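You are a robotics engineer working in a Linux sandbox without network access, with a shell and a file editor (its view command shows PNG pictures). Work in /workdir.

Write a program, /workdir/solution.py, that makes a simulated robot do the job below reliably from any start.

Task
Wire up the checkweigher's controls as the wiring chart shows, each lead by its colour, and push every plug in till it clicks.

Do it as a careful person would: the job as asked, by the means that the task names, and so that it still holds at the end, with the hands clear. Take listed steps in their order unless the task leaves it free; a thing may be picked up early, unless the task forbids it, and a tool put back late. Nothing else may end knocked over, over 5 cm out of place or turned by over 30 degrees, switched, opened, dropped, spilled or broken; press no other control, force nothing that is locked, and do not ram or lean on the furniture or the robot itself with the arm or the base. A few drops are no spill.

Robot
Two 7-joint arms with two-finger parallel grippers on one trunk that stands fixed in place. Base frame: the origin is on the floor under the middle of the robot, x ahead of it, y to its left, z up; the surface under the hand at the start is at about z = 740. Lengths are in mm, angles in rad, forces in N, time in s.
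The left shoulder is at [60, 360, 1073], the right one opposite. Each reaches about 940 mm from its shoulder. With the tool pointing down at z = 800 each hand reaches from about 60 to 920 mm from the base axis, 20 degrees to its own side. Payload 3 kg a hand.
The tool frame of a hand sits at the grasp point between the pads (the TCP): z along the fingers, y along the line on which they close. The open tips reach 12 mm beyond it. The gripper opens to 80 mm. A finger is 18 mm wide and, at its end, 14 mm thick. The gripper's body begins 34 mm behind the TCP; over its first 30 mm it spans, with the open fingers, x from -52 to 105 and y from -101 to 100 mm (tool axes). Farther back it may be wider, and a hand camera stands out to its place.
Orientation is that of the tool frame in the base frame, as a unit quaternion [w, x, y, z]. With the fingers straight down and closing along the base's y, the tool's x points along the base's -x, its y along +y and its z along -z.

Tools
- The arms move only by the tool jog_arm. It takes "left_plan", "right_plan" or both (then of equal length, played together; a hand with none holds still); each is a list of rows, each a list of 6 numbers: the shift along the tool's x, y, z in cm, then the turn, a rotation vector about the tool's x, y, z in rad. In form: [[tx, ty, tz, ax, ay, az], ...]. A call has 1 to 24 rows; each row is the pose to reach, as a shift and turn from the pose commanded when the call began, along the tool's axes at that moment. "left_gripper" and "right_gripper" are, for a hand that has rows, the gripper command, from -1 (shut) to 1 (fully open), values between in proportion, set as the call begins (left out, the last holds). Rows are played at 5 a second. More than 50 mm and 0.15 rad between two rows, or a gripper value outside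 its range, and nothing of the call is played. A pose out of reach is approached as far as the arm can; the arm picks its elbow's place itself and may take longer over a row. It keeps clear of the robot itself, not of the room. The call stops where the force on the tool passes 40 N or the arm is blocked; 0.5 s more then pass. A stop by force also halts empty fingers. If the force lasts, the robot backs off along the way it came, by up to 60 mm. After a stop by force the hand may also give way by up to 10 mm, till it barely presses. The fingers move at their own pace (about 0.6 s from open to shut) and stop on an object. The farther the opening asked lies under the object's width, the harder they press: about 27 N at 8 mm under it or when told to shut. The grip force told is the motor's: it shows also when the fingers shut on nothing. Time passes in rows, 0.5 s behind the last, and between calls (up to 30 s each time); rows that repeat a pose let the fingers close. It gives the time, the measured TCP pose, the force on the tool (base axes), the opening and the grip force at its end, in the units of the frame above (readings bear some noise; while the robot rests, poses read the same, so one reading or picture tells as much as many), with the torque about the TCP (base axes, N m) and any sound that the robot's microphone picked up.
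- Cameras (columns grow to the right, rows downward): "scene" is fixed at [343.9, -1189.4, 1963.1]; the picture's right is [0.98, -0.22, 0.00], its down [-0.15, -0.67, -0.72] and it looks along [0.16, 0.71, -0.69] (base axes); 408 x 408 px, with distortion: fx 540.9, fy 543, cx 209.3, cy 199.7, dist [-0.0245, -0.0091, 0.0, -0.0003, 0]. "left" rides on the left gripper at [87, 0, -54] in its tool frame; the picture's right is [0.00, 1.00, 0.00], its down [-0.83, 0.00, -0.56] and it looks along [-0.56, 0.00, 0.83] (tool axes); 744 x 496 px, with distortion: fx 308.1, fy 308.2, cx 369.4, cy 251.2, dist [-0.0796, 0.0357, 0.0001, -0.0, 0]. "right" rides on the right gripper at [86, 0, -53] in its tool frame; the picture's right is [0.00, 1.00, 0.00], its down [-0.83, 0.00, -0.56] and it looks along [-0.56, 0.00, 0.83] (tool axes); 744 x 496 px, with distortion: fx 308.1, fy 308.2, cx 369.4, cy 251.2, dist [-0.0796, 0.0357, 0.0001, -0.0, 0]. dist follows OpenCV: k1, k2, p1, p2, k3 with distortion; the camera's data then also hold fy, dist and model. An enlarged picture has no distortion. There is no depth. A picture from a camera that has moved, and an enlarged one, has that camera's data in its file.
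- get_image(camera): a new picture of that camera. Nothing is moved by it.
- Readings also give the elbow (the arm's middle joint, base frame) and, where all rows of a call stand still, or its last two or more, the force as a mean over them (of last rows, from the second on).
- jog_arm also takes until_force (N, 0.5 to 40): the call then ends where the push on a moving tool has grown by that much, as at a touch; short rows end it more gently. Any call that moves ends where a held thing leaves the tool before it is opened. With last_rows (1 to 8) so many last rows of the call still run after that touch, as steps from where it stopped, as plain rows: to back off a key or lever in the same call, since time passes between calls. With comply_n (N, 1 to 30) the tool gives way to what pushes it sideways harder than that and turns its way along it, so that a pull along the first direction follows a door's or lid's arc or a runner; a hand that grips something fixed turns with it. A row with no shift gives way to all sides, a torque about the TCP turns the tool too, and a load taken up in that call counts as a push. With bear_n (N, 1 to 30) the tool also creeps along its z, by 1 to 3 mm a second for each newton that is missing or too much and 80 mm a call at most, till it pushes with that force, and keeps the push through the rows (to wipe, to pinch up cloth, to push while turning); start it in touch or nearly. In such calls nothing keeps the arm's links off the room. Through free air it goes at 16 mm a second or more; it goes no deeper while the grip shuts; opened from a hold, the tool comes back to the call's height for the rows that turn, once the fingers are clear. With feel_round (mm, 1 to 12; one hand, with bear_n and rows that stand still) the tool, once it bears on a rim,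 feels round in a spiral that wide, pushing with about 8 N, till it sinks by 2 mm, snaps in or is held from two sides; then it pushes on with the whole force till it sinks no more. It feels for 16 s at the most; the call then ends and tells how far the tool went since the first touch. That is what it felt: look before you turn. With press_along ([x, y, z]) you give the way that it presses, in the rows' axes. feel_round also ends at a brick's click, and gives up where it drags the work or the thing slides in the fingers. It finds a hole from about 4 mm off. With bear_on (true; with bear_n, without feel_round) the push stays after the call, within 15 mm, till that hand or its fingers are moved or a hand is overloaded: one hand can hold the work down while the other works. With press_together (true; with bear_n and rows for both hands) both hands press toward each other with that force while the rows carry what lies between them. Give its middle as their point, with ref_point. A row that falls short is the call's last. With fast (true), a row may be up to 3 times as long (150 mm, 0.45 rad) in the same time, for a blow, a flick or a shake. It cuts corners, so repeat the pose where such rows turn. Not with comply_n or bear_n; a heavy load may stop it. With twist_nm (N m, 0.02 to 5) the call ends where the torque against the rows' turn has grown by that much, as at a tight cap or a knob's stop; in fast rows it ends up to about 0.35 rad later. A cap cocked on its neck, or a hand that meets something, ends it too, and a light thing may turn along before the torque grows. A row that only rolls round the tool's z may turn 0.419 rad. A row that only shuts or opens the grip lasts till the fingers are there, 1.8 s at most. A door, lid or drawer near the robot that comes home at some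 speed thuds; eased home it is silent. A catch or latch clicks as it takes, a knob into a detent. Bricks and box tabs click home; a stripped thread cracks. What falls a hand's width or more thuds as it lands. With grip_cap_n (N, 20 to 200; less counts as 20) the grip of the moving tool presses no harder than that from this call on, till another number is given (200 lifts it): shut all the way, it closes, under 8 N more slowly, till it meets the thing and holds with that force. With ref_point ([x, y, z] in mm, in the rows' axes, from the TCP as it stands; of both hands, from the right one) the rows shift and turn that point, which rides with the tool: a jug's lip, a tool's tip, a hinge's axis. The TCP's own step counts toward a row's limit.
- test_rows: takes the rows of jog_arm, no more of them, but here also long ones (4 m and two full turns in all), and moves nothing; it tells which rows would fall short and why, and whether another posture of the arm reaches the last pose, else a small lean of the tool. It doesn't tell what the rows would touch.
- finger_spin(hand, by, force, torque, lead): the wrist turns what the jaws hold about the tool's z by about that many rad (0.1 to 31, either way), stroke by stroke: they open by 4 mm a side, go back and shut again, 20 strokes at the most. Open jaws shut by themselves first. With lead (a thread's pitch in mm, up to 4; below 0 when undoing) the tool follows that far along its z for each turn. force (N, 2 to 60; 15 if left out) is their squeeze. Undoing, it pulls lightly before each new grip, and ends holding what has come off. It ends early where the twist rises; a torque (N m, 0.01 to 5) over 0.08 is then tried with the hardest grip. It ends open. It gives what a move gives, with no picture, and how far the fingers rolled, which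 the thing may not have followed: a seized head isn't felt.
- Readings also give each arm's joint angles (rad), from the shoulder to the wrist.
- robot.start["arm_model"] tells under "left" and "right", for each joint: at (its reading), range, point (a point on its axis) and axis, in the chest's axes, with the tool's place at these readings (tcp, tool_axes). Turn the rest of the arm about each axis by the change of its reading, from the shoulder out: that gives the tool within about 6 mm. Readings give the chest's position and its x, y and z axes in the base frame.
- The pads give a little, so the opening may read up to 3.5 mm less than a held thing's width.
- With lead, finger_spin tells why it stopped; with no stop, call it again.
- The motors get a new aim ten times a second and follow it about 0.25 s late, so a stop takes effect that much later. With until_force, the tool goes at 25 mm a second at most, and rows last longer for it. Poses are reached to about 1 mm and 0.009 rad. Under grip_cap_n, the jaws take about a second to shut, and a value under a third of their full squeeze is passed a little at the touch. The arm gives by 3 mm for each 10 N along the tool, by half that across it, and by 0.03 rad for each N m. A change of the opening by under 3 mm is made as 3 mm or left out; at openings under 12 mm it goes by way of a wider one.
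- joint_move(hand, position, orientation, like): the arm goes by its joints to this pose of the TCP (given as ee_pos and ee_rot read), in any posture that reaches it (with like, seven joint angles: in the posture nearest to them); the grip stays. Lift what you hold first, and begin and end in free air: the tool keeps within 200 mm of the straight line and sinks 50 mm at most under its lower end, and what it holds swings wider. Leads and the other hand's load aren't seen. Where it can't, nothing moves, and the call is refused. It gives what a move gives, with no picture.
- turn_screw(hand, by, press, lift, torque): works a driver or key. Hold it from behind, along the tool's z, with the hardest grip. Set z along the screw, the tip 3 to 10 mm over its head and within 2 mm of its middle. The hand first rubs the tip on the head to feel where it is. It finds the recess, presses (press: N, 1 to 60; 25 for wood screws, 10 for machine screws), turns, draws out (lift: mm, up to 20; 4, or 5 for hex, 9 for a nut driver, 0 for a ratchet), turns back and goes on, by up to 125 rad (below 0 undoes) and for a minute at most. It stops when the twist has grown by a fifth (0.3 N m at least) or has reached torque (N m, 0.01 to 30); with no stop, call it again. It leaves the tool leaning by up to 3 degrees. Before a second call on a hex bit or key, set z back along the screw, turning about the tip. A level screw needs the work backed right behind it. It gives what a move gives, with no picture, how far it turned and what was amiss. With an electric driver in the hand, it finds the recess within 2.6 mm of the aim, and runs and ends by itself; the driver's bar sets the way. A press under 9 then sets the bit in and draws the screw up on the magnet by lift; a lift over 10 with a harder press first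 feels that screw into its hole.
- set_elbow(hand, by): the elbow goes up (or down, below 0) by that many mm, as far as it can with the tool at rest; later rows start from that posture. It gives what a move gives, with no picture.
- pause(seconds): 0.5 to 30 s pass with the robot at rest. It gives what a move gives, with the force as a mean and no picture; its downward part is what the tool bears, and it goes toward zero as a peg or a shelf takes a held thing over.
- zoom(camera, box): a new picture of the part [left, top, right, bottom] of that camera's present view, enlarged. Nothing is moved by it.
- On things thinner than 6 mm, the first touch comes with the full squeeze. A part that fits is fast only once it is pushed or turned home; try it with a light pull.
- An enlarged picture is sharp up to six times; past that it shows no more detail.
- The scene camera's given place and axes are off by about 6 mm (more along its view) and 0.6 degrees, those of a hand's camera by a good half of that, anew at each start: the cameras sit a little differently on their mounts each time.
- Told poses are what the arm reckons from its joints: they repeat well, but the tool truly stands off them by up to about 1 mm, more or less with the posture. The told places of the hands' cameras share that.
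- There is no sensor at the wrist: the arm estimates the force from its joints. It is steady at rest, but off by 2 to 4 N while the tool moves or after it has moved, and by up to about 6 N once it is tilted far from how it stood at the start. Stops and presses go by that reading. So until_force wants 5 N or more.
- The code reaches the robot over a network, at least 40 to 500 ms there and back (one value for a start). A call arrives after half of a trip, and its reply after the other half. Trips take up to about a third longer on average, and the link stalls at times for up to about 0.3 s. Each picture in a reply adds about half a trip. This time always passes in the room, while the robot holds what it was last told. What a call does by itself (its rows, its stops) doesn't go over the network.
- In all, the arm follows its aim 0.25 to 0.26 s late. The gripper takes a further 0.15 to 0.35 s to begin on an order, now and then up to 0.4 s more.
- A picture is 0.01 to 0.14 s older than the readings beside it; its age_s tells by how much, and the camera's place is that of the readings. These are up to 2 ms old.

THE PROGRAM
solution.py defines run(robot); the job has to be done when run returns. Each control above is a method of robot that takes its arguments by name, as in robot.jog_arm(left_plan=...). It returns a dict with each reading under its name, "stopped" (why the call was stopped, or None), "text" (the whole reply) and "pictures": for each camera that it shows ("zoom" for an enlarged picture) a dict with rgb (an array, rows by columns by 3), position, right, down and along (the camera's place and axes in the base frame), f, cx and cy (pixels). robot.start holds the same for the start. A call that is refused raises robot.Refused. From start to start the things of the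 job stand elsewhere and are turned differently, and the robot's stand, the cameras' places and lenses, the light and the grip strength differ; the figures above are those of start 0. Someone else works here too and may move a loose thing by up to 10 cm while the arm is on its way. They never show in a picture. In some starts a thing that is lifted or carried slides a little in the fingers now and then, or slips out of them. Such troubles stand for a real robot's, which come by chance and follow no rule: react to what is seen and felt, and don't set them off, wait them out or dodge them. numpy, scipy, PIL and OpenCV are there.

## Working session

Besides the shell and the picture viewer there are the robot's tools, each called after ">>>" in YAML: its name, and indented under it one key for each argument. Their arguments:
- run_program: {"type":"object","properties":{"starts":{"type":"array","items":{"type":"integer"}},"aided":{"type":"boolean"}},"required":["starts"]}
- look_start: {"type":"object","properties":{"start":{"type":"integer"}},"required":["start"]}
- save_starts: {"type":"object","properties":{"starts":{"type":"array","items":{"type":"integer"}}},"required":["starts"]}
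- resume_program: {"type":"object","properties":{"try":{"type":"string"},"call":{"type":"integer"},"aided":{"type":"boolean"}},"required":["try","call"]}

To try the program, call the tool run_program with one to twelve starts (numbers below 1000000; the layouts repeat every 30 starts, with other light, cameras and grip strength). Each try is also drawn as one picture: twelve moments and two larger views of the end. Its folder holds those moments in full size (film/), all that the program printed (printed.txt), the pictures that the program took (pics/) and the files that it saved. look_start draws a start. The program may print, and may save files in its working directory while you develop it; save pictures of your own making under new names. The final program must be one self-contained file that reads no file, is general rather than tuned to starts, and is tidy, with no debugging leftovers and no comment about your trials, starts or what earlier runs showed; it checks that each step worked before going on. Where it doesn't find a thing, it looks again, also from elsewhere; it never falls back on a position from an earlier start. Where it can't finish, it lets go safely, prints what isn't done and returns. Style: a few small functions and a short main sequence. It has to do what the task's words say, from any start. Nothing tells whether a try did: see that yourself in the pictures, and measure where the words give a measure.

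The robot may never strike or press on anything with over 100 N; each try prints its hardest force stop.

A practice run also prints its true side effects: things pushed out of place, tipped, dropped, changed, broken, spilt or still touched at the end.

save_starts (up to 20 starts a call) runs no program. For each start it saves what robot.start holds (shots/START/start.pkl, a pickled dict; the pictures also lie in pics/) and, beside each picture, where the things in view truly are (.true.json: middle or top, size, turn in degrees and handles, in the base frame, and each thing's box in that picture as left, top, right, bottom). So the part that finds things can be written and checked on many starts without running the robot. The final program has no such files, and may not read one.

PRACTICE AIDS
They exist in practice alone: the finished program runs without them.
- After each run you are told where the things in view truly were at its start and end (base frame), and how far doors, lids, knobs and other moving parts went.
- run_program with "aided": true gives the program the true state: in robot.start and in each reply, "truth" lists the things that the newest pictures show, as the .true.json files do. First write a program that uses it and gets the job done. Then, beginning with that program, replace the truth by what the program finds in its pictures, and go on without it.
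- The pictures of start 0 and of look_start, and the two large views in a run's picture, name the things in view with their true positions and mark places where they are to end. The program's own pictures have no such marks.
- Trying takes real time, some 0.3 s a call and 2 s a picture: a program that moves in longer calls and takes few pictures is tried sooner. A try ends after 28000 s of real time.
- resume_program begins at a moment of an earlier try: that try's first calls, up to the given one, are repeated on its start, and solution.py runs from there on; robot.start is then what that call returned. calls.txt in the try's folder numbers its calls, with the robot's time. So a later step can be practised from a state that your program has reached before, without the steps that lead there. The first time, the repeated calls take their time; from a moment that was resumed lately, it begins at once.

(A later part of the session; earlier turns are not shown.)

View /workdir/v/g.png

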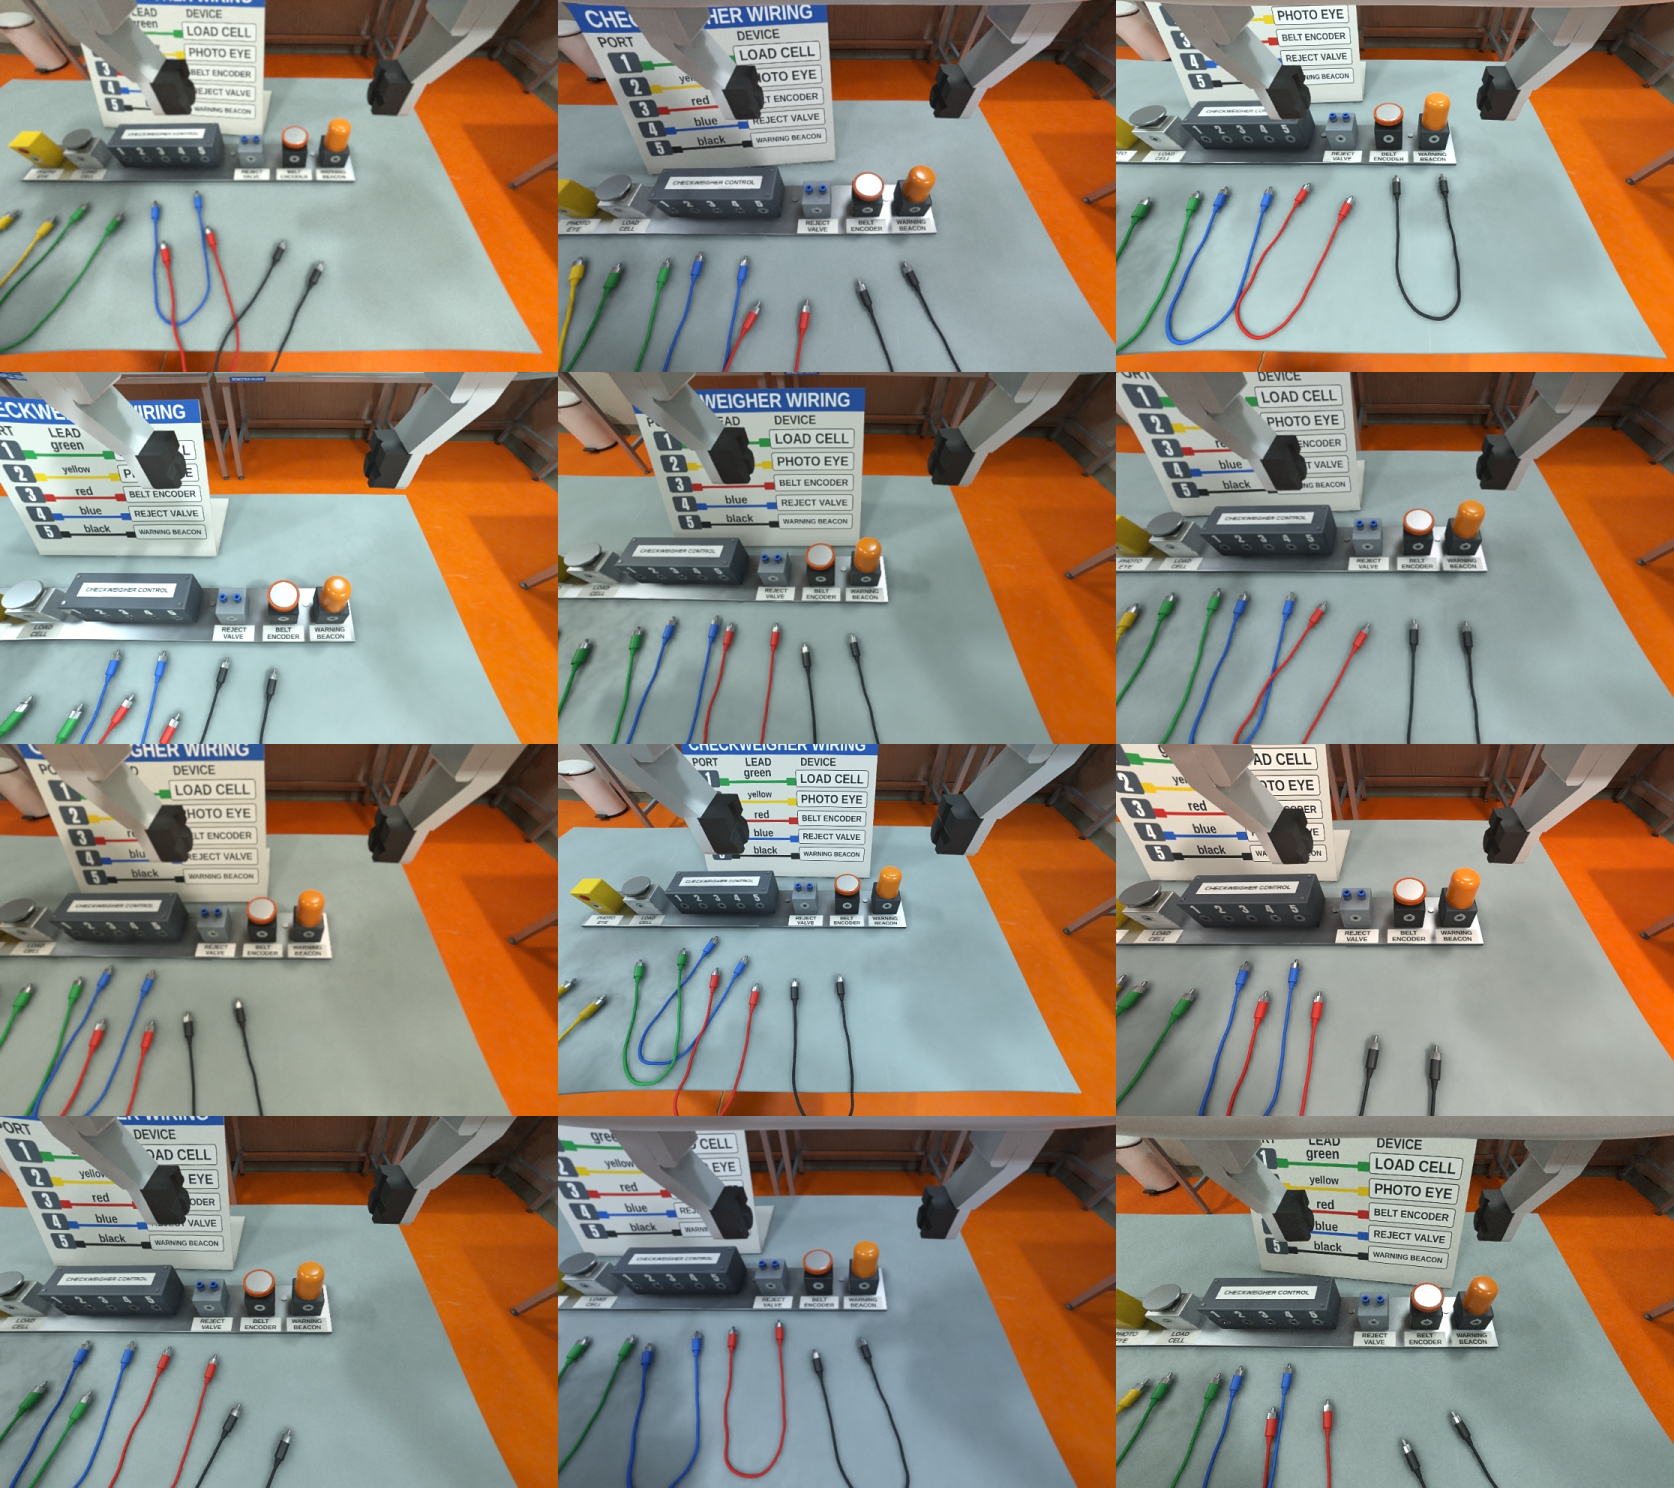

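```bash
mkdir -p /workdir/dev && cd /workdir && cat > dev/base.py <<'EOF'
import numpy as np, cv2, pickle
from scipy.spatial.transform import Rotation as Rot

DOWN = np.diag([-1.0, 1.0, -1.0])
def tool_rot(yaw=0.0, lean=0.0, roll=0.0):
    """lean>0: fingers point forward (degrees)."""
    return Rot.from_euler('ZYX', [yaw, -lean, roll], degrees=True).as_matrix() @ DOWN
def quat_mat(q): return Rot.from_quat([q[1], q[2], q[3], q[0]]).as_matrix()

class Arm:
    def __init__(s, robot, side):
        s.robot, s.side = robot, side
        s.take(robot.start); s.p, s.R = s.mp.copy(), s.mR.copy()
    def take(s, r):
        s.last = r
        s.mp = np.array(r[s.side + '_ee_pos'], float); s.mR = quat_mat(r[s.side + '_ee_rot'])
    def rows(s, p, R, step=40, turn=0.12):
        d = s.R.T @ (np.array(p, float) - s.p); w = Rot.from_matrix(s.R.T @ R).as_rotvec()
        n = max(1, int(np.ceil(max(np.linalg.norm(d) / step, np.linalg.norm(w) / turn))))
        return [[*(d * k / n / 10), *(w * k / n)] for k in range(1, n + 1)]
    def go(s, p, R=None, grip=None, step=40, hold=0, **kw):
        R = s.R if R is None else R
        rows = s.rows(p, R, step); rows += [rows[-1]] * hold
        rows = [[float(v) for v in r] for r in rows]
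        a = {s.side + '_plan': rows}
        if grip is not None: a[s.side + '_gripper'] = float(np.clip(grip / 40 - 1, -1, 1))
        r = s.robot.jog_arm(**a, **kw); s.take(r)
        if r['stopped']: s.p, s.R = s.mp.copy(), s.mR.copy(); print('STOP', r['stopped'])
        else: s.p, s.R = np.array(p, float), R
        return r
def save(name, obj): pickle.dump(obj, open(name + '.pkl', 'wb'))
EOF
cat dev/base.py > solution.py && cat >> solution.py <<'EOF'
def run(robot):
    L, R = Arm(robot, 'left'), Arm(robot, 'right')
    out = {}
    r = L.go([500, 380, 1000], tool_rot())
    print(r['text']); print(r.keys(), r['pictures'].keys())
    for i, y in enumerate([-250, -150, -50, 50]):
        r = R.go([680, y, 850], tool_rot(0, 15))
        print(r['text'])
        out['r%d' % i] = robot.get_image(camera='right')
        z = robot.zoom(camera='right', box=[222, 150, 522, 350])
        out['rz%d' % i] = z
        if i == 0: print(z['text'], {k: (v if k != 'rgb' else v.shape) for k, v in z['pictures']['zoom'].items()})
    R.go([600, -250, 950], tool_rot(0, 0))
    for i, y in enumerate([280, 200, 100]):
        r = L.go([680, y, 850], tool_rot(0, 15))
        out['l%d' % i] = robot.get_image(camera='left')
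        out['lz%d' % i] = robot.zoom(camera='left', box=[222, 150, 522, 350])
    L.go([600, 250, 950], tool_rot(0, 0))
    R.go([600, -150, 950], tool_rot(0, 0), grip=15)
    L.go([600, 200, 950], tool_rot(-90, 30))
    out['grip'] = robot.get_image(camera='left')
    out['scene'] = robot.zoom(camera='scene', box=[100, 100, 300, 300])
    save('out', out)
EOF
```

```text
(no output)
```

>>> run_program:
  starts: [0]
  aided: true

```text
start 0: the program ran to its end; ended at 36 s after 28 calls; force stops 0; side effects: none; picture: runs/002_start0/film.png
truly, at the start (base frame, mm): green lead middle [502.0, 148.0, 743.0]; green plug middle [630.0, 181.0, 747.0], turned -96.0 degrees; green plug middle [622.0, 98.0, 747.0], turned -95.0 degrees; yellow lead middle [476.0, 249.0, 743.0]; yellow plug middle [585.0, 320.0, 747.0], turned -75.0 degrees; yellow plug middle [607.0, 239.0, 747.0], turned -80.0 degrees; red lead middle [530.0, -123.0, 743.0]; red plug middle [658.0, -93.0, 747.0], turned -95.0 degrees; red plug middle [650.0, -177.0, 747.0], turned -95.0 degrees; blue lead middle [558.0, 15.0, 743.0]; blue plug middle [684.0, 51.0, 747.0], turned -93.0 degrees; blue plug middle [680.0, -33.0, 747.0], turned -93.0 degrees; black lead middle [534.0, -332.0, 743.0]; black plug middle [638.0, -251.0, 747.0], turned -71.0 degrees; black plug middle [666.0, -330.0, 747.0], turned -71.0 degrees
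truly, at the end (base frame, mm): green lead middle [502.0, 148.0, 743.0]; green plug middle [630.0, 181.0, 747.0], turned -96.0 degrees; green plug middle [622.0, 98.0, 747.0], turned -95.0 degrees; yellow lead middle [476.0, 249.0, 743.0]; red lead middle [530.0, -123.0, 743.0]; red plug middle [658.0, -93.0, 747.0], turned -95.0 degrees; red plug middle [650.0, -177.0, 747.0], turned -95.0 degrees; blue lead middle [558.0, 15.0, 743.0]; blue plug middle [684.0, 51.0, 747.0], turned -93.0 degrees; blue plug middle [680.0, -33.0, 747.0], turned -93.0 degrees; black lead middle [534.0, -332.0, 743.0]; black plug middle [638.0, -251.0, 747.0], turned -71.0 degrees; black plug middle [666.0, -330.0, 747.0], turned -71.0 degrees; wiring chart middle [982.0, 37.0, 873.0], turned -81.0 degrees
.0e+00, -3.1e-03]), 'down': array([0.6538, 0.0028, 0.7567]), 'along': array([ 0.7567, -0.0016, -0.6538]), 'f': 745.7, 'cx': 365.2, 'cy': 253.1, 'age_s': 0.017, 'rgb': (500, 744, 3)}
time: 7.5
left_ee_pos: [500.0, 379.5, 1000.1]
left_ee_rot: [0.0, 0.0, 1.0, 0.0]
left_wrist_force: [0.8, -0.4, -0.6]
left_ft_torque: [0.13, -0.03, -0.03]
left_width: 80.0
left_finger_force: 0.1
left_joint angles: [0.021, -0.225, -0.066, 2.519, -0.019, 0.846, -0.03]
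left_elbow: [70.0, 365.0, 1399.0]
right_ee_pos: [680.3, -150.7, 850.0]
right_ee_rot: [0.131, 0.0, 0.991, -0.003]
right_wrist_force: [-0.7, 0.6, 0.7]
right_ft_torque: [-0.29, -0.15, 0.09]
right_width: 80.0
right_finger_force: 0.0
right_joint angles: [0.337, 0.546, -0.014, 1.991, -0.227, 0.365, 0.529]
right_elbow: [282.1, -283.0, 1299.9]
right joints allow a turn about the tool's z of: [2.269, -4.712]
chest position: [-0.1, -0.3, 1073.0]
chest axes: [[1.0, 0.0, 0.0], [0.0, 1.0, 0.0002], [0.0, -0.0002, 1.0]]
time: 10.3
left_ee_pos: [500.0, 379.5, 1000.2]
left_ee_rot: [0.0, 0.0, 1.0, 0.0]
left_wrist_force: [1.0, -0.9, -1.7]
left_ft_torque: [0.05, -0.03, 0.13]
left_width: 80.0
left_finger_force: 0.0
left_joint angles: [0.021, -0.225, -0.066, 2.519, -0.019, 0.846, -0.03]
left_elbow: [70.0, 365.0, 1399.0]
right_ee_pos: [679.8, -50.4, 849.6]
right_ee_rot: [0.13, 0.0, 0.992, -0.003]
right_wrist_force: [-2.1, 0.8, 0.4]
right_ft_torque: [-0.11, -0.25, 0.13]
right_width: 80.0
right_finger_force: 0.0
right_joint angles: [0.494, 0.641, -0.024, 1.817, -0.241, 0.466, 0.679]
right_elbow: [285.1, -241.0, 1276.8]
right joints allow a turn about the tool's z of: [2.094, -4.712]
chest position: [-0.1, -0.3, 1073.0]
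chest axes: [[1.0, 0.0, 0.0], [0.0, 1.0, 0.0002], [0.0, -0.0002, 1.0]]
time: 13.2
left_ee_pos: [499.9, 379.4, 1000.3]
left_ee_rot: [0.0, 0.0, 1.0, 0.0]
left_wrist_force: [0.9, -1.2, -1.5]
left_ft_torque: [0.0, 0.1, 0.0]
left_width: 80.0
left_finger_force: 0.0
left_joint angles: [0.021, -0.225, -0.066, 2.519, -0.019, 0.846, -0.03]
left_elbow: [70.0, 365.0, 1399.0]
right_ee_pos: [680.2, 49.2, 850.4]
right_ee_rot: [0.13, 0.0, 0.992, -0.003]
right_wrist_force: [-1.7, 1.1, 0.1]
right_ft_torque: [-0.24, -0.39, -0.05]
right_width: 80.0
right_finger_force: 0.0
right_joint angles: [0.62, 0.777, -0.023, 1.559, -0.239, 0.607, 0.787]
right_elbow: [289.1, -199.0, 1240.9]
right joints allow a turn about the tool's z of: [1.92, -4.887]
chest position: [-0.1, -0.2, 1073.0]
chest axes: [[1.0, 0.0, 0.0], [0.0, 1.0, 0.0001], [0.0, -0.0001, 1.0]]
```

```bash
cd /workdir && ls runs/002_start0 runs/002_start0/pics | head -60; head -c 2500 runs/002_start0/printed.txt; cat runs/002_start0/calls.txt | cut -c1-150
```

```text
runs/002_start0:
calls.txt
film
film.png
out.pkl
pics
printed.txt
solution.py

runs/002_start0/pics:
000_left.json
000_left.png
000_right.json
000_right.png
000_scene.json
000_scene.png
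003_right.json
003_right.png
004_zoom.json
004_zoom.png
007_right.json
007_right.png
008_zoom.json
008_zoom.png
010_right.json
010_right.png
012_zoom.json
012_zoom.png
014_right.json
014_right.png
015_zoom.json
015_zoom.png
019_left.json
019_left.png
020_zoom.json
020_zoom.png
022_left.json
022_left.png
024_zoom.json
024_zoom.png
026_left.json
026_left.png
027_zoom.json
027_zoom.png
033_left.json
033_left.png
034_zoom.json
034_zoom.png
time: 2.0
left_ee_pos: [499.7, 379.9, 999.9]
left_ee_rot: [0.001, 0.0, 1.0, -0.001]
left_wrist_force: [-0.4, -0.5, -0.2]
left_ft_torque: [0.08, -0.14, 0.05]
left_width: 80.0
left_finger_force: 0.0
left_joint angles: [0.021, -0.227, -0.068, 2.522, -0.017, 0.843, -0.033]
left_elbow: [68.9, 365.0, 1399.1]
right_ee_pos: [513.5, -194.1, 1108.4]
right_ee_rot: [0.0, 0.0, 1.0, 0.0]
right_wrist_force: [-0.6, 0.2, 0.9]
right_ft_torque: [-0.21, -0.18, -0.02]
right_width: 80.0
right_finger_force: 0.1
right_joint angles: [0.194, -0.223, 0.147, 2.218, 0.037, 1.145, 0.323]
right_elbow: [67.0, -346.0, 1399.1]
left joints allow a turn about the tool's z of: [3.665, -2.094]
chest position: [-0.1, -0.2, 1073.0]
chest axes: [[1.0, 0.0001, -0.0001], [-0.0001, 1.0, 0.0001], [0.0001, -0.0001, 1.0]]
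dict_keys(['stopped', 'text', 'time', 'left_ee_pos', 'left_ee_rot', 'left_wrist_force', 'left_ft_torque', 'left_width', 'left_finger_force', 'left_joint angles', 'left_elbow', 'right_ee_pos', 'right_ee_rot', 'right_wrist_force', 'right_ft_torque', 'right_width', 'right_finger_force', 'right_joint angles', 'right_elbow', "left joints allow a turn about the tool's z of", 'chest position', 'chest axes', 'truth', 'pictures']) dict_keys([])
time: 4.5
left_ee_pos: [499.8, 379.7, 1000.1]
left_ee_rot: [0.0, 0.0, 1.0, 0.0]
left_wrist_force: [0.3, -0.3, -0.7]
left_ft_torque: [0.07, 0.03, 0.0]
left_width: 80.0
left_finger_force: 0.0
left_joint angles: [0.021, -0.225, -0.066, 2.519, -0.021, 0.846, -0.03]
left_elbow: [70.0, 365.0, 1399.0]
right_ee_pos: [679.8, -249.8, 850.4]
right_ee_rot: [0.13, -0.001, 0.992, -0.001]
right_wrist_force: [-1.4, 1.4, 0.6]
right_ft_torque: [-0.14, -0.35, 0.08]
right_width: 80.0
right_finger_force: 0.1
right_joint angles: [0.14, 0.49, 0.028, 2.098, -0.19, 0.302, 0.335]
right_elbow: [279.0, -327.0, 1313.0]
right joints allow a turn about the tool's z of: [2.618, -4.538]
chest position: [-0.3, -0.0, 1073.0]
chest axes: [[1.0, 0.0, 0.0002], [0.0, 1.0, -0.0001], [-0.0002, 0.0001, 1.0]]
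2.42 times; it has an f, cx and cy of its own {'position': array([ 583.3, -249.3,  878.9]), 'right': array([-6.0e-04,  1.0e+00, -3.1e-03]), 'down': array([0.6538, 0.0028, 0.7567]), 'along': array([ 0.7567, -0.0016, -0.6538]), 'f': 745.7, 'cx': 365.2, 'cy': 253.1, 'age_s': 0.017, 'rgb': (500, 744, 3)}
time: 7.5
left_ee_pos: [500.0, 379.5, 1000.1]
left_ee_rot: [0.0, 0.0, 1.0, 0.0]
left_wrist_force: [0.8, -0.4, -0.6]
left_ft_torque: [0.13, -0.03, -0.03]
left_width: 80.0
left_finger_force: 0.1
1 2.0 s jog_arm
2 4.5 s jog_arm
3 5.0 s get_image
4 5.7 s zoom
5 7.5 s jog_arm
6 7.9 s get_image
7 8.6 s zoom
8 10.3 s jog_arm
9 10.8 s get_image
10 11.4 s zoom
11 13.2 s jog_arm
12 13.7 s get_image
13 14.4 s zoom
14 17.4 s jog_arm
15 19.8 s jog_arm
16 20.2 s get_image
17 20.9 s zoom
18 22.4 s jog_arm
19 22.9 s get_image
20 23.5 s zoom
21 25.3 s jog_arm
22 25.8 s get_image
23 26.4 s zoom
24 28.6 s jog_arm
25 30.7 s jog_arm
26 34.6 s jog_arm
27 35.0 s get_image
28 35.7 s zoom
```

```bash
cd /workdir && python3 -c "
import pickle,numpy as np,cv2
o=pickle.load(open('runs/002_start0/out.pkl','rb'))
g=lambda k:list(o[k]['pictures'].values())[0]['rgb']
f=lambda k:g(k)[:496][::-1,::-1]
cv2.imwrite('v/a.png',np.vstack([np.hstack([f('r0'),f('rz0')]),np.hstack([f('r3'),f('rz3')]),np.hstack([f('l1'),f('grip')])])[...,::-1])
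"
```

```text
(no output)
```

View /workdir/v/a.png

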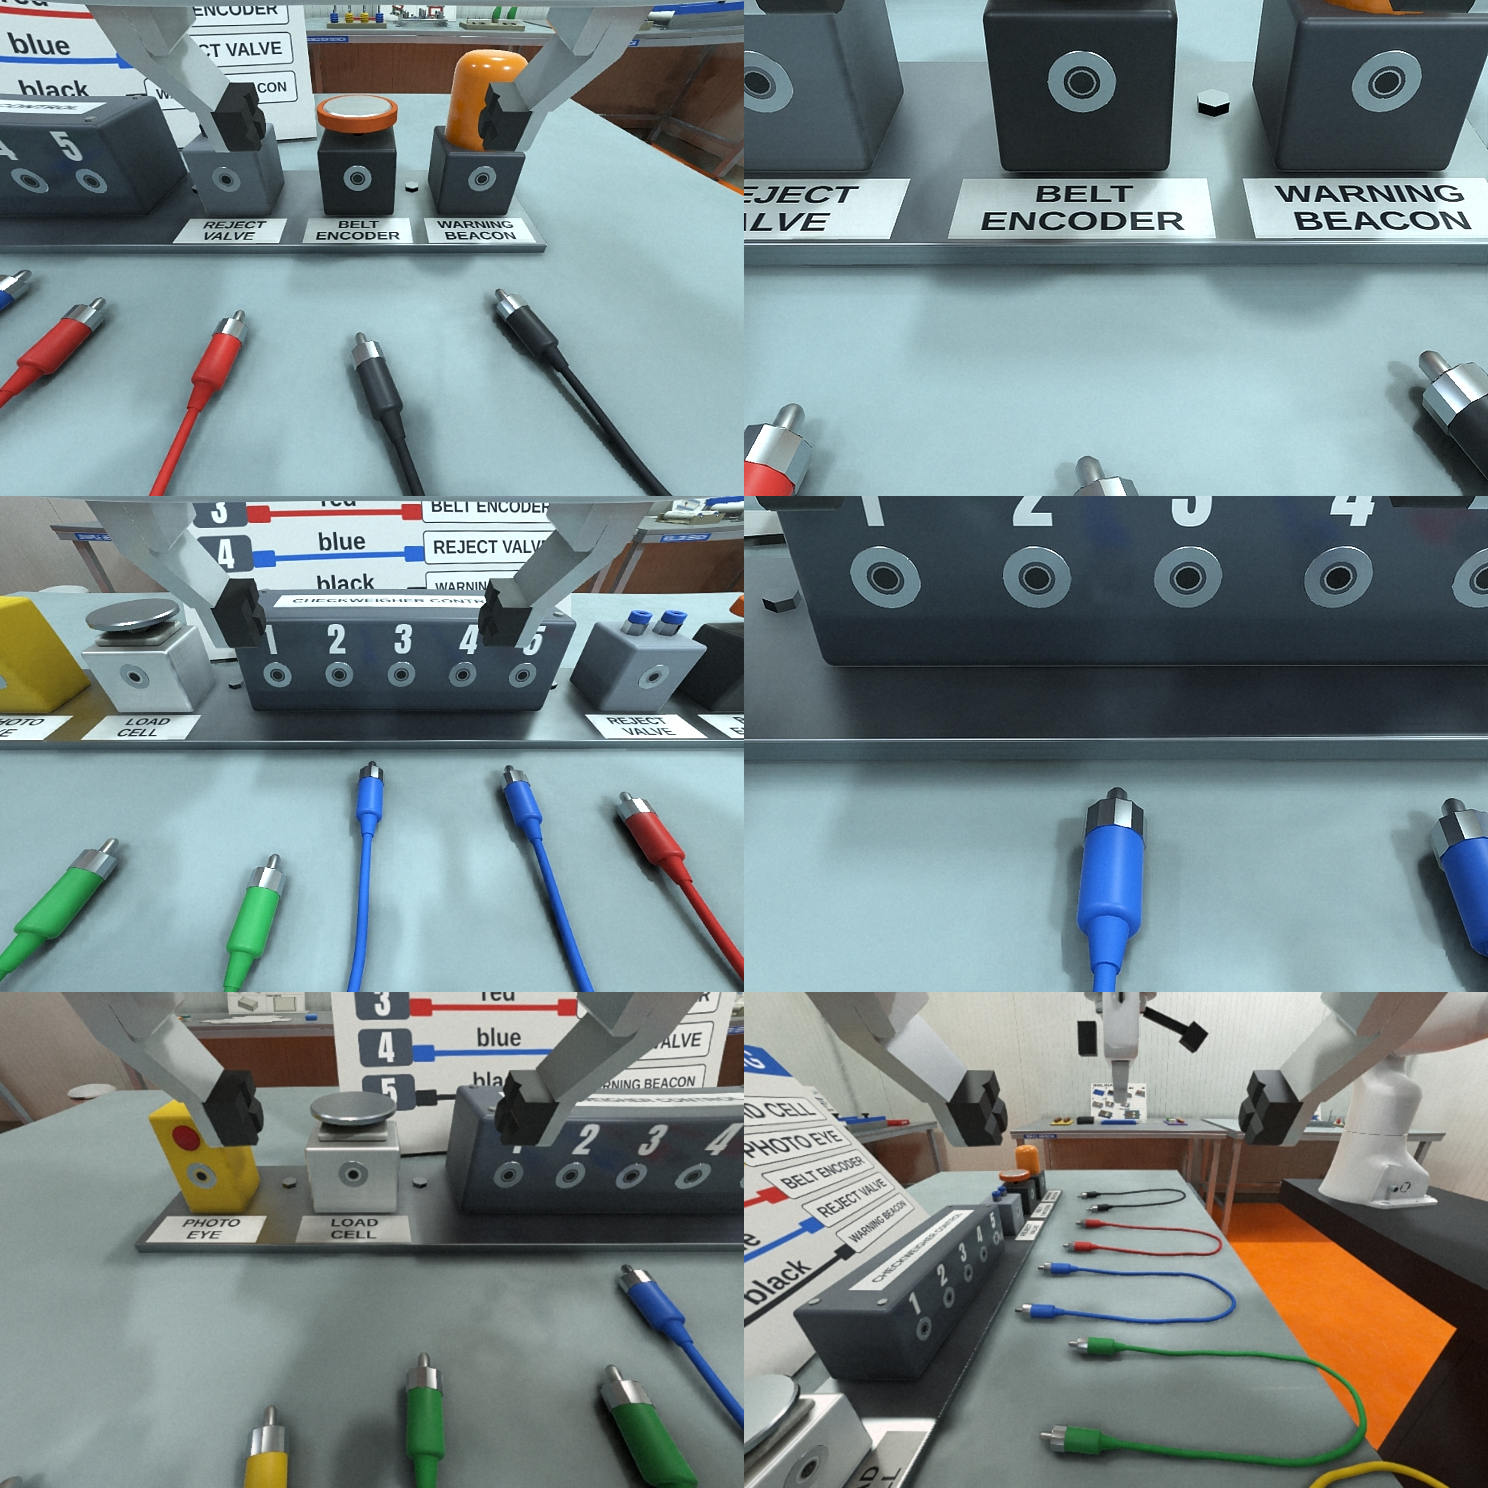

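```bash
cd /workdir && cat dev/base.py > solution.py && cat >> solution.py <<'EOF'
def run(robot):
    L, R = Arm(robot, 'left'), Arm(robot, 'right')
    out = {}
    R.go([550, -150, 950], tool_rot(0, 0), grip=15)
    L.go([550, 200, 1000], tool_rot(-90, 30))
    L.go([550, 150, 990], tool_rot(-90, 45))
    out['g0'] = robot.get_image(camera='left')
    out['g1'] = robot.zoom(camera='left', box=[270, 200, 470, 400])
    R.go([550, -150, 950], tool_rot(80, 0), grip=15)
    out['g2'] = robot.zoom(camera='left', box=[270, 200, 470, 400])
    L.go([500, 380, 1000], tool_rot())
    R.go([550, -150, 950], tool_rot(0, 0), grip=40)
    # plug close-up from above
    R.go([720, -177, 860], tool_rot(0, -20))
    out['p0'] = robot.get_image(camera='right')
    out['p1'] = robot.zoom(camera='right', box=[270, 130, 470, 330])
    out['f'] = robot.zoom(camera='right', box=[270, 300, 470, 450])
    save('out', out)
EOF
cat > dev/tri.py <<'EOF'
import pickle,numpy as np,cv2
o=pickle.load(open('runs/002_start0/out.pkl','rb'))
P=lambda k:list(o[k]['pictures'].values())[0]
def ray(p,uv):
    K=np.array([[p['f'],0,p['cx']],[0,p.get('fy',p['f']),p['cy']],[0,0,1]])
    n=cv2.undistortPoints(np.array([[uv]],float),K,np.array(p.get('dist',np.zeros(5)),float))[0,0]
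    d=n[0]*p['right']+n[1]*p['down']+p['along']; return d/np.linalg.norm(d)
for k in ['r0','r1','r2','r3','l0','l1','l2']:
    p=P(k); g=cv2.cvtColor(p['rgb'],cv2.COLOR_RGB2GRAY).astype(np.float32)
    s=cv2.GaussianBlur(g,(0,0),6)-cv2.GaussianBlur(g,(0,0),2.5)
    t=np.zeros((31,31),np.float32); yy,xx=np.mgrid[-15:16,-15:16]; r=np.hypot(xx,yy); t[(r>6)&(r<13)]=1
    m=cv2.matchTemplate(g,t,cv2.TM_CCOEFF_NORMED)
    mx=cv2.dilate(m,np.ones((21,21)))
    for y,x in zip(*np.where((m==mx)&(m>0.5))):
        d=ray(p,(x+15,y+15)); 
        if 290<y+15<345: print(k,x+15,y+15,round(m[y,x],2),[np.round(p['position']+d*(z-p['position'][2])/d[2],1) for z in (770,775,780)])
EOF
python3 dev/tri.py
```

```text
r0 517 316 0.56 [array([ 781.4, -141.6,  770. ]), array([ 772.4, -146.6,  775. ]), array([ 763.3, -151.5,  780. ])]
r0 260 317 0.72 [array([ 783.5, -329.8,  770. ]), array([ 774.3, -326.1,  775. ]), array([ 765.1, -322.4,  780. ])]
r0 385 317 0.78 [array([ 782. , -238.4,  770. ]), array([ 772.9, -238.9,  775. ]), array([ 763.8, -239.4,  780. ])]
r1 122 315 0.5 [array([ 782.8, -335.4,  770. ]), array([ 773.6, -326.8,  775. ]), array([ 764.5, -318.2,  780. ])]
r1 570 315 0.6 [array([780.1,  -2.3, 770. ]), array([771.1,  -9.1, 775. ]), array([762. , -15.9, 780. ])]
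r1 630 315 0.5 [array([780.9,  44.3, 770. ]), array([771.8,  35.4, 775. ]), array([762.7,  26.5, 780. ])]
r1 239 317 0.67 [array([ 783.1, -245.3,  770. ]), array([ 773.9, -240.9,  775. ]), array([ 764.7, -236.5,  780. ])]
r1 512 317 0.71 [array([782.2, -45.4, 770. ]), array([773. , -50.2, 775. ]), array([763.9, -55. , 780. ])]
r1 371 318 0.57 [array([ 782.7, -148.6,  770. ]), array([ 773.6, -148.6,  775. ]), array([ 764.4, -148.6,  780. ])]
r2 608 316 0.54 [array([782. , 128.1, 770. ]), array([772.9, 119.9, 775. ]), array([763.7, 111.7, 780. ])]
r2 490 317 0.71 [array([781.8,  38. , 770. ]), array([772.6,  33.9, 775. ]), array([763.4,  29.9, 780. ])]
r2 550 317 0.65 [array([782.7,  83.6, 770. ]), array([773.5,  77.5, 775. ]), array([764.3,  71.3, 780. ])]
r2 365 318 0.73 [array([782.7, -53. , 770. ]), array([773.5, -52.8, 775. ]), array([764.3, -52.7, 780. ])]
r2 428 318 0.77 [array([782.7,  -7.4, 770. ]), array([773.5,  -9.3, 775. ]), array([764.3, -11.3, 780. ])]
r3 220 317 0.63 [array([784.4, -60.8, 770. ]), array([775.2, -55.7, 775. ]), array([766. , -50.6, 780. ])]
r3 280 317 0.69 [array([783.2, -15.3, 770. ]), array([774. , -12.3, 775. ]), array([764.8,  -9.3, 780. ])]
r3 341 317 0.72 [array([782.4,  29.4, 770. ]), array([773.3,  30.4, 775. ]), array([764.1,  31.3, 780. ])]
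r3 404 317 0.75 [array([782.2,  75. , 770. ]), array([773.1,  73.9, 775. ]), array([764. ,  72.7, 780. ])]
r3 467 317 0.76 [array([782.6, 121.1, 770. ]), array([773.5, 117.8, 775. ]), array([764.3, 114.6, 780. ])]
l1 172 313 0.57 [array([780.3,  53.8, 770. ]), array([771.3,  60.5, 775. ]), array([762.2,  67.2, 780. ])]
l1 234 314 0.58 [array([780.5, 100.9, 770. ]), array([771.4, 105.4, 775. ]), array([762.4, 110. , 780. ])]
l2 133 313 0.53 [array([780. , -75.8, 770. ]), array([770.9, -67.8, 775. ]), array([761.9, -59.7, 780. ])]
l2 195 313 0.64 [array([778.7, -27.6, 770. ]), array([769.7, -21.7, 775. ]), array([760.7, -15.9, 780. ])]
l2 258 314 0.68 [array([778.9,  19.3, 770. ]), array([769.9,  23. , 775. ]), array([760.9,  26.7, 780. ])]
l2 322 315 0.64 [array([779.5,  65.7, 770. ]), array([770.5,  67.3, 775. ]), array([761.4,  68.8, 780. ])]
l2 389 315 0.61 [array([779.2, 113.7, 770. ]), array([770.2, 113.1, 775. ]), array([761.2, 112.4, 780. ])]
```

>>> run_program:
  starts: [0]
  aided: true

```text
start 0: the program ran to its end; ended at 24 s after 13 calls; force stops 0; side effects: none; picture: runs/003_start0/film.png
truly, at the start (base frame, mm): green lead middle [502.0, 148.0, 743.0]; green plug middle [630.0, 181.0, 747.0], turned -96.0 degrees; green plug middle [622.0, 98.0, 747.0], turned -95.0 degrees; yellow lead middle [476.0, 249.0, 743.0]; yellow plug middle [585.0, 320.0, 747.0], turned -75.0 degrees; yellow plug middle [607.0, 239.0, 747.0], turned -80.0 degrees; red lead middle [530.0, -123.0, 743.0]; red plug middle [658.0, -93.0, 747.0], turned -95.0 degrees; red plug middle [650.0, -177.0, 747.0], turned -95.0 degrees; blue lead middle [558.0, 15.0, 743.0]; blue plug middle [684.0, 51.0, 747.0], turned -93.0 degrees; blue plug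 middle [680.0, -33.0, 747.0], turned -93.0 degrees; black lead middle [534.0, -332.0, 743.0]; black plug middle [638.0, -251.0, 747.0], turned -71.0 degrees; black plug middle [666.0, -330.0, 747.0], turned -71.0 degrees
truly, at the end (base frame, mm): green lead middle [502.0, 148.0, 743.0]; green plug middle [622.0, 98.0, 747.0], turned -95.0 degrees; red lead middle [530.0, -123.0, 743.0]; red plug middle [658.0, -93.0, 747.0], turned -95.0 degrees; red plug middle [650.0, -177.0, 747.0], turned -95.0 degrees; blue lead middle [558.0, 15.0, 743.0]; blue plug middle [684.0, 51.0, 747.0], turned -93.0 degrees; blue plug middle [680.0, -33.0, 747.0], turned -93.0 degrees; black lead middle [534.0, -332.0, 743.0]; black plug middle [638.0, -251.0, 747.0], turned -71.0 degrees; black plug middle [666.0, -330.0, 747.0], turned -71.0 degrees; wiring chart middle [982.0, 37.0, 873.0], turned -81.0 degrees
```

```bash
cd /workdir && cat > dev/cam.py <<'EOF'
import pickle,numpy as np,cv2
def pic(r): return list(r['pictures'].values())[0]
def KD(p): return np.array([[p['f'],0,p['cx']],[0,p.get('fy',p['f']),p['cy']],[0,0,1.]]),np.array(p.get('dist',np.zeros(5)),float)
def proj(p,X):
    X=np.asarray(X,float); sh=X.shape[:-1]
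    c=(X.reshape(-1,3)-p['position'])@np.array([p['right'],p['down'],p['along']]).T
    K,D=KD(p); x=c[:,0]/c[:,2]; y=c[:,1]/c[:,2]; r2=x*x+y*y
    k=1+D[0]*r2+D[1]*r2*r2
    u=x*k+2*D[2]*x*y+D[3]*(r2+2*x*x); v=y*k+D[2]*(r2+2*y*y)+2*D[3]*x*y
    uv=np.stack([u*K[0,0]+K[0,2],v*K[1,1]+K[1,2]],1); uv[c[:,2]<5]=-1e4
    return uv.reshape(*sh,2)
def ortho(p,o,ex,ey,w,h,s):
    a,b=np.meshgrid(np.arange(int(w*s))/s,np.arange(int(h*s))/s)
    uv=proj(p,np.array(o,float)+a[...,None]*np.array(ex)+b[...,None]*np.array(ey)).astype(np.float32)
    return cv2.remap(p['rgb'],uv[...,0],uv[...,1],cv2.INTER_LINEAR)
def grid(im,s,step=10,col=(255,0,255)):
    im=im.copy(); o=im.copy()
    for k in range(0,int(max(im.shape)/s)+1,step):
        cv2.line(o,(int(k*s),0),(int(k*s),im.shape[0]),col,1); cv2.line(o,(0,int(k*s)),(im.shape[1],int(k*s)),col,1)
    return cv2.addWeighted(im,0.75,o,0.25,0)
EOF
python3 -c "
import sys; sys.path.insert(0,'dev')
from cam import *
o=pickle.load(open('runs/003_start0/out.pkl','rb'))
a=grid(ortho(pic(o['g1']),[650,-150,1100],[-1,0,0],[0,0,-1],240,180,3),3)
b=grid(ortho(pic(o['g2']),[670,-150,1100],[-1,0,0],[0,0,-1],240,180,3),3)
c=grid(ortho(pic(o['p1']),[690,-162,747.5],[0.087,0.996,0][::1] and [-0.996,0.087,0],[-0.087,-0.996,0],90,40,8),8,5)
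f=np.zeros((500,720,3),np.uint8); ff=pic(o['p0'])['rgb'][::-1,::-1][:500,12:732]; f[:len(ff)]=ff
cc=np.zeros((500,720,3),np.uint8); cc[:320]=c
cv2.imwrite('v/a.png',np.vstack([np.hstack([a,b]),np.hstack([cc,f])])[...,::-1])
"
```

```text
(no output)
```

View /workdir/v/a.png

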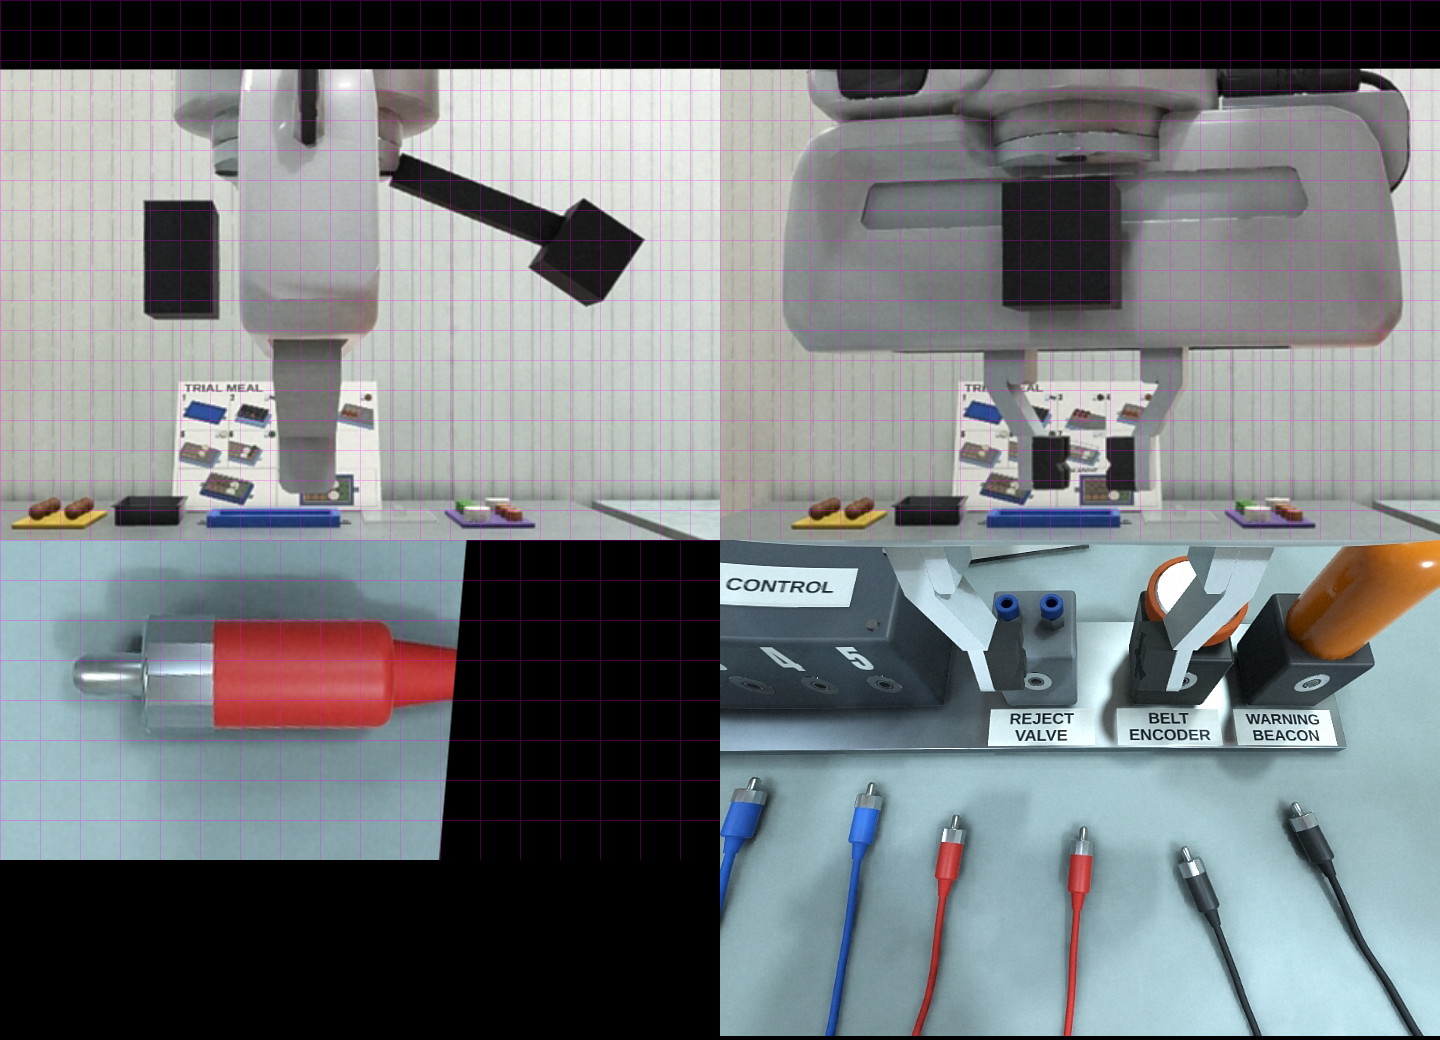

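```bash
cd /workdir && cat dev/base.py > solution.py && cat >> solution.py <<'EOF'
def px(p, X):
    c = (np.array(X, float) - p['position']) @ np.array([p['right'], p['down'], p['along']]).T
    x, y = c[0] / c[2], c[1] / c[2]; r2 = x * x + y * y; k = 1 + p['dist'][0] * r2 + p['dist'][1] * r2 * r2
    return p['cx'] + p['f'] * x * k, p['cy'] + p['f'] * y * k
def zoom_at(robot, cam, X, w=62):
    p = robot.get_image(camera=cam)['pictures'][cam]
    u, v = px(p, X)
    return robot.zoom(camera=cam, box=[int(u - w), int(v - w * 2 / 3), int(u + w), int(v + w * 2 / 3)])
def plugs(r, name): return [(t['centre'], t['yaw'], t.get('tilt')) for t in r['truth']['things'] if t['name'] == name + ' plug'] if isinstance(r['truth'], dict) else [(t['centre'], t['yaw'], t.get('tilt'), t.get('foot_top_z')) for t in r['truth'] if t['name'] == name + ' plug']
def run(robot):
    L, R = Arm(robot, 'left'), Arm(robot, 'right')
    out = {}
    R.go([600, -400, 950], tool_rot(40, 10))
    R.go([700, -440, 850], tool_rot(60, 25))
    out['side'] = robot.get_image(camera='right')
    out['sock'] = zoom_at(robot, 'right', [768, -323, 778])
    R.go([600, -300, 900], tool_rot(0, 25))
    R.go([650, -239, 820], tool_rot(0, 25))
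    out['front'] = robot.get_image(camera='right')
    out['sock2'] = zoom_at(robot, 'right', [768, -239, 778])
    L.go([650, 200, 900], tool_rot(0, 25))
    L.go([650, 200, 820], tool_rot(0, 25))
    out['frontl'] = robot.get_image(camera='left')
    L.go([600, 200, 950], tool_rot(-60, 25))
    L.go([660, 50, 900], tool_rot(-90, 25))
    c = np.array([650, -177, 747.]); yaw = -5; ax = np.array([np.cos(np.radians(yaw)), np.sin(np.radians(yaw)), 0])
    g = c - 5 * ax
    R.go(g + [0, 0, 50], tool_rot(yaw, 25), grip=35)
    out['pre'] = robot.get_image(camera='right')
    r = R.go(g + [0, 0, 5], step=15, until_force=6); print(r['right_ee_pos'], r['right_wrist_force'])
    out['down'] = robot.get_image(camera='right')
    r = R.go(R.p, grip=0, hold=3); print(r['right_ee_pos'], r['right_width'], r['right_finger_force'], r['right_wrist_force'])
    out['shut'] = r = robot.get_image(camera='right'); print(plugs(r, 'red'))
    out['s0'] = r = zoom_at(robot, 'left', R.p, 100); print(plugs(r, 'red'))
    r = R.go([690, -177, 800], tool_rot(0, 25)); print(r['right_ee_pos'], r['right_width'], r['right_finger_force'], r['right_wrist_force'])
    out['up'] = r = robot.get_image(camera='right'); print(plugs(r, 'red'))
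    out['s1'] = r = zoom_at(robot, 'left', R.p, 100); print(plugs(r, 'red'))
    out['upz'] = zoom_at(robot, 'right', R.p, 80)
    save('out', out)
EOF
```

```text
(no output)
```

>>> run_program:
  starts: [0]
  aided: true

```text
start 0: the program ran to its end; ended at 37 s after 29 calls; force stops 0; side effects: weigher red lead b is still touched; picture: runs/004_start0/film.png
truly, at the start (base frame, mm): green lead middle [502.0, 148.0, 743.0]; green plug middle [630.0, 181.0, 747.0], turned -96.0 degrees; green plug middle [622.0, 98.0, 747.0], turned -95.0 degrees; yellow lead middle [476.0, 249.0, 743.0]; yellow plug middle [585.0, 320.0, 747.0], turned -75.0 degrees; yellow plug middle [607.0, 239.0, 747.0], turned -80.0 degrees; red lead middle [530.0, -123.0, 743.0]; red plug middle [658.0, -93.0, 747.0], turned -95.0 degrees; red plug middle [650.0, -177.0, 747.0], turned -95.0 degrees; blue lead middle [558.0, 15.0, 743.0]; blue plug middle [684.0, 51.0, 747.0], turned -93.0 degrees; blue plug middle [680.0, -33.0, 747.0], turned -93.0 degrees; black lead middle [534.0, -332.0, 743.0]; black plug middle [638.0, -251.0, 747.0], turned -71.0 degrees; black plug middle [666.0, -330.0, 747.0], turned -71.0 degrees
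truly, at the end (base frame, mm): green lead middle [502.0, 148.0, 743.0]; green plug middle [622.0, 98.0, 747.0], turned -95.0 degrees; yellow lead middle [476.0, 249.0, 743.0]; yellow plug middle [585.0, 320.0, 747.0], turned -75.0 degrees; yellow plug middle [607.0, 239.0, 747.0], turned -80.0 degrees; red lead middle [556.0, -145.0, 756.0]; red plug middle [658.0, -91.0, 747.0], turned -95.0 degrees; red plug middle [695.0, -177.0, 792.0], turned -90.0 degrees; blue lead middle [558.0, 15.0, 743.0]; blue plug middle [684.0, 51.0, 747.0], turned -93.0 degrees; blue plug middle [680.0, -33.0, 747.0], turned -93.0 degrees; black lead middle [534.0, -332.0, 743.0]; black plug middle [638.0, -251.0, 747.0], turned -71.0 degrees; black plug middle [666.0, -330.0, 747.0], turned -71.0 degrees; wiring chart middle [982.0, 37.0, 873.0], turned -81.0 degrees
STOP stopped in row 3 (right hand): the force on the tool changed by as much as was asked; the commanded pose now lies on the row's line, as far along as the tool got
[644.7, -175.9, 755.5] [-1.8, 1.6, 1.6]
[644.9, -176.0, 755.5] 13.7 27.2 [-1.4, 1.5, 0.9]
[([658.0, -93.0, 747.0], -95.0, 90, [740.0, 755.0]), ([650.0, -176.0, 748.0], -95.0, 90, [740.0, 755.0])]
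[([658.0, -93.0, 747.0], -95.0, 90, [740.0, 755.0]), ([650.0, -176.0, 748.0], -95.0, 90, [740.0, 755.0])]
[690.4, -177.6, 800.4] 13.7 26.8 [-1.1, 2.5, 0.3]
[([658.0, -91.0, 747.0], -95.0, 90, [738.0, 756.0]), ([695.0, -178.0, 792.0], -90.0, 90, [785.0, 800.0])]
[([658.0, -91.0, 747.0], -95.0, 90, [738.0, 756.0]), ([695.0, -177.0, 792.0], -90.0, 90, [785.0, 800.0])]
```

```bash
cd /workdir && cat > dev/show.py <<'EOF'
import sys; sys.path.insert(0,'dev')
from cam import *
o=pickle.load(open(sys.argv[1]+'/out.pkl','rb'))
ims=[]
W,H=620,414
for k in sys.argv[2:]:
    im=cv2.resize(pic(o[k])['rgb'][::-1,::-1],(W,H),interpolation=cv2.INTER_AREA); cv2.putText(im,k,(5,20),0,0.7,(255,0,255),2); ims.append(im)
n=3 if len(ims)>4 else 2
while len(ims)%n: ims.append(ims[0]*0)
cv2.imwrite('v/a.png',np.vstack([np.hstack(ims[i:i+n]) for i in range(0,len(ims),n)])[...,::-1])
EOF
python3 dev/show.py runs/004_start0 side sock sock2 pre down s0 up s1 upz
```

```text
(no output)
```

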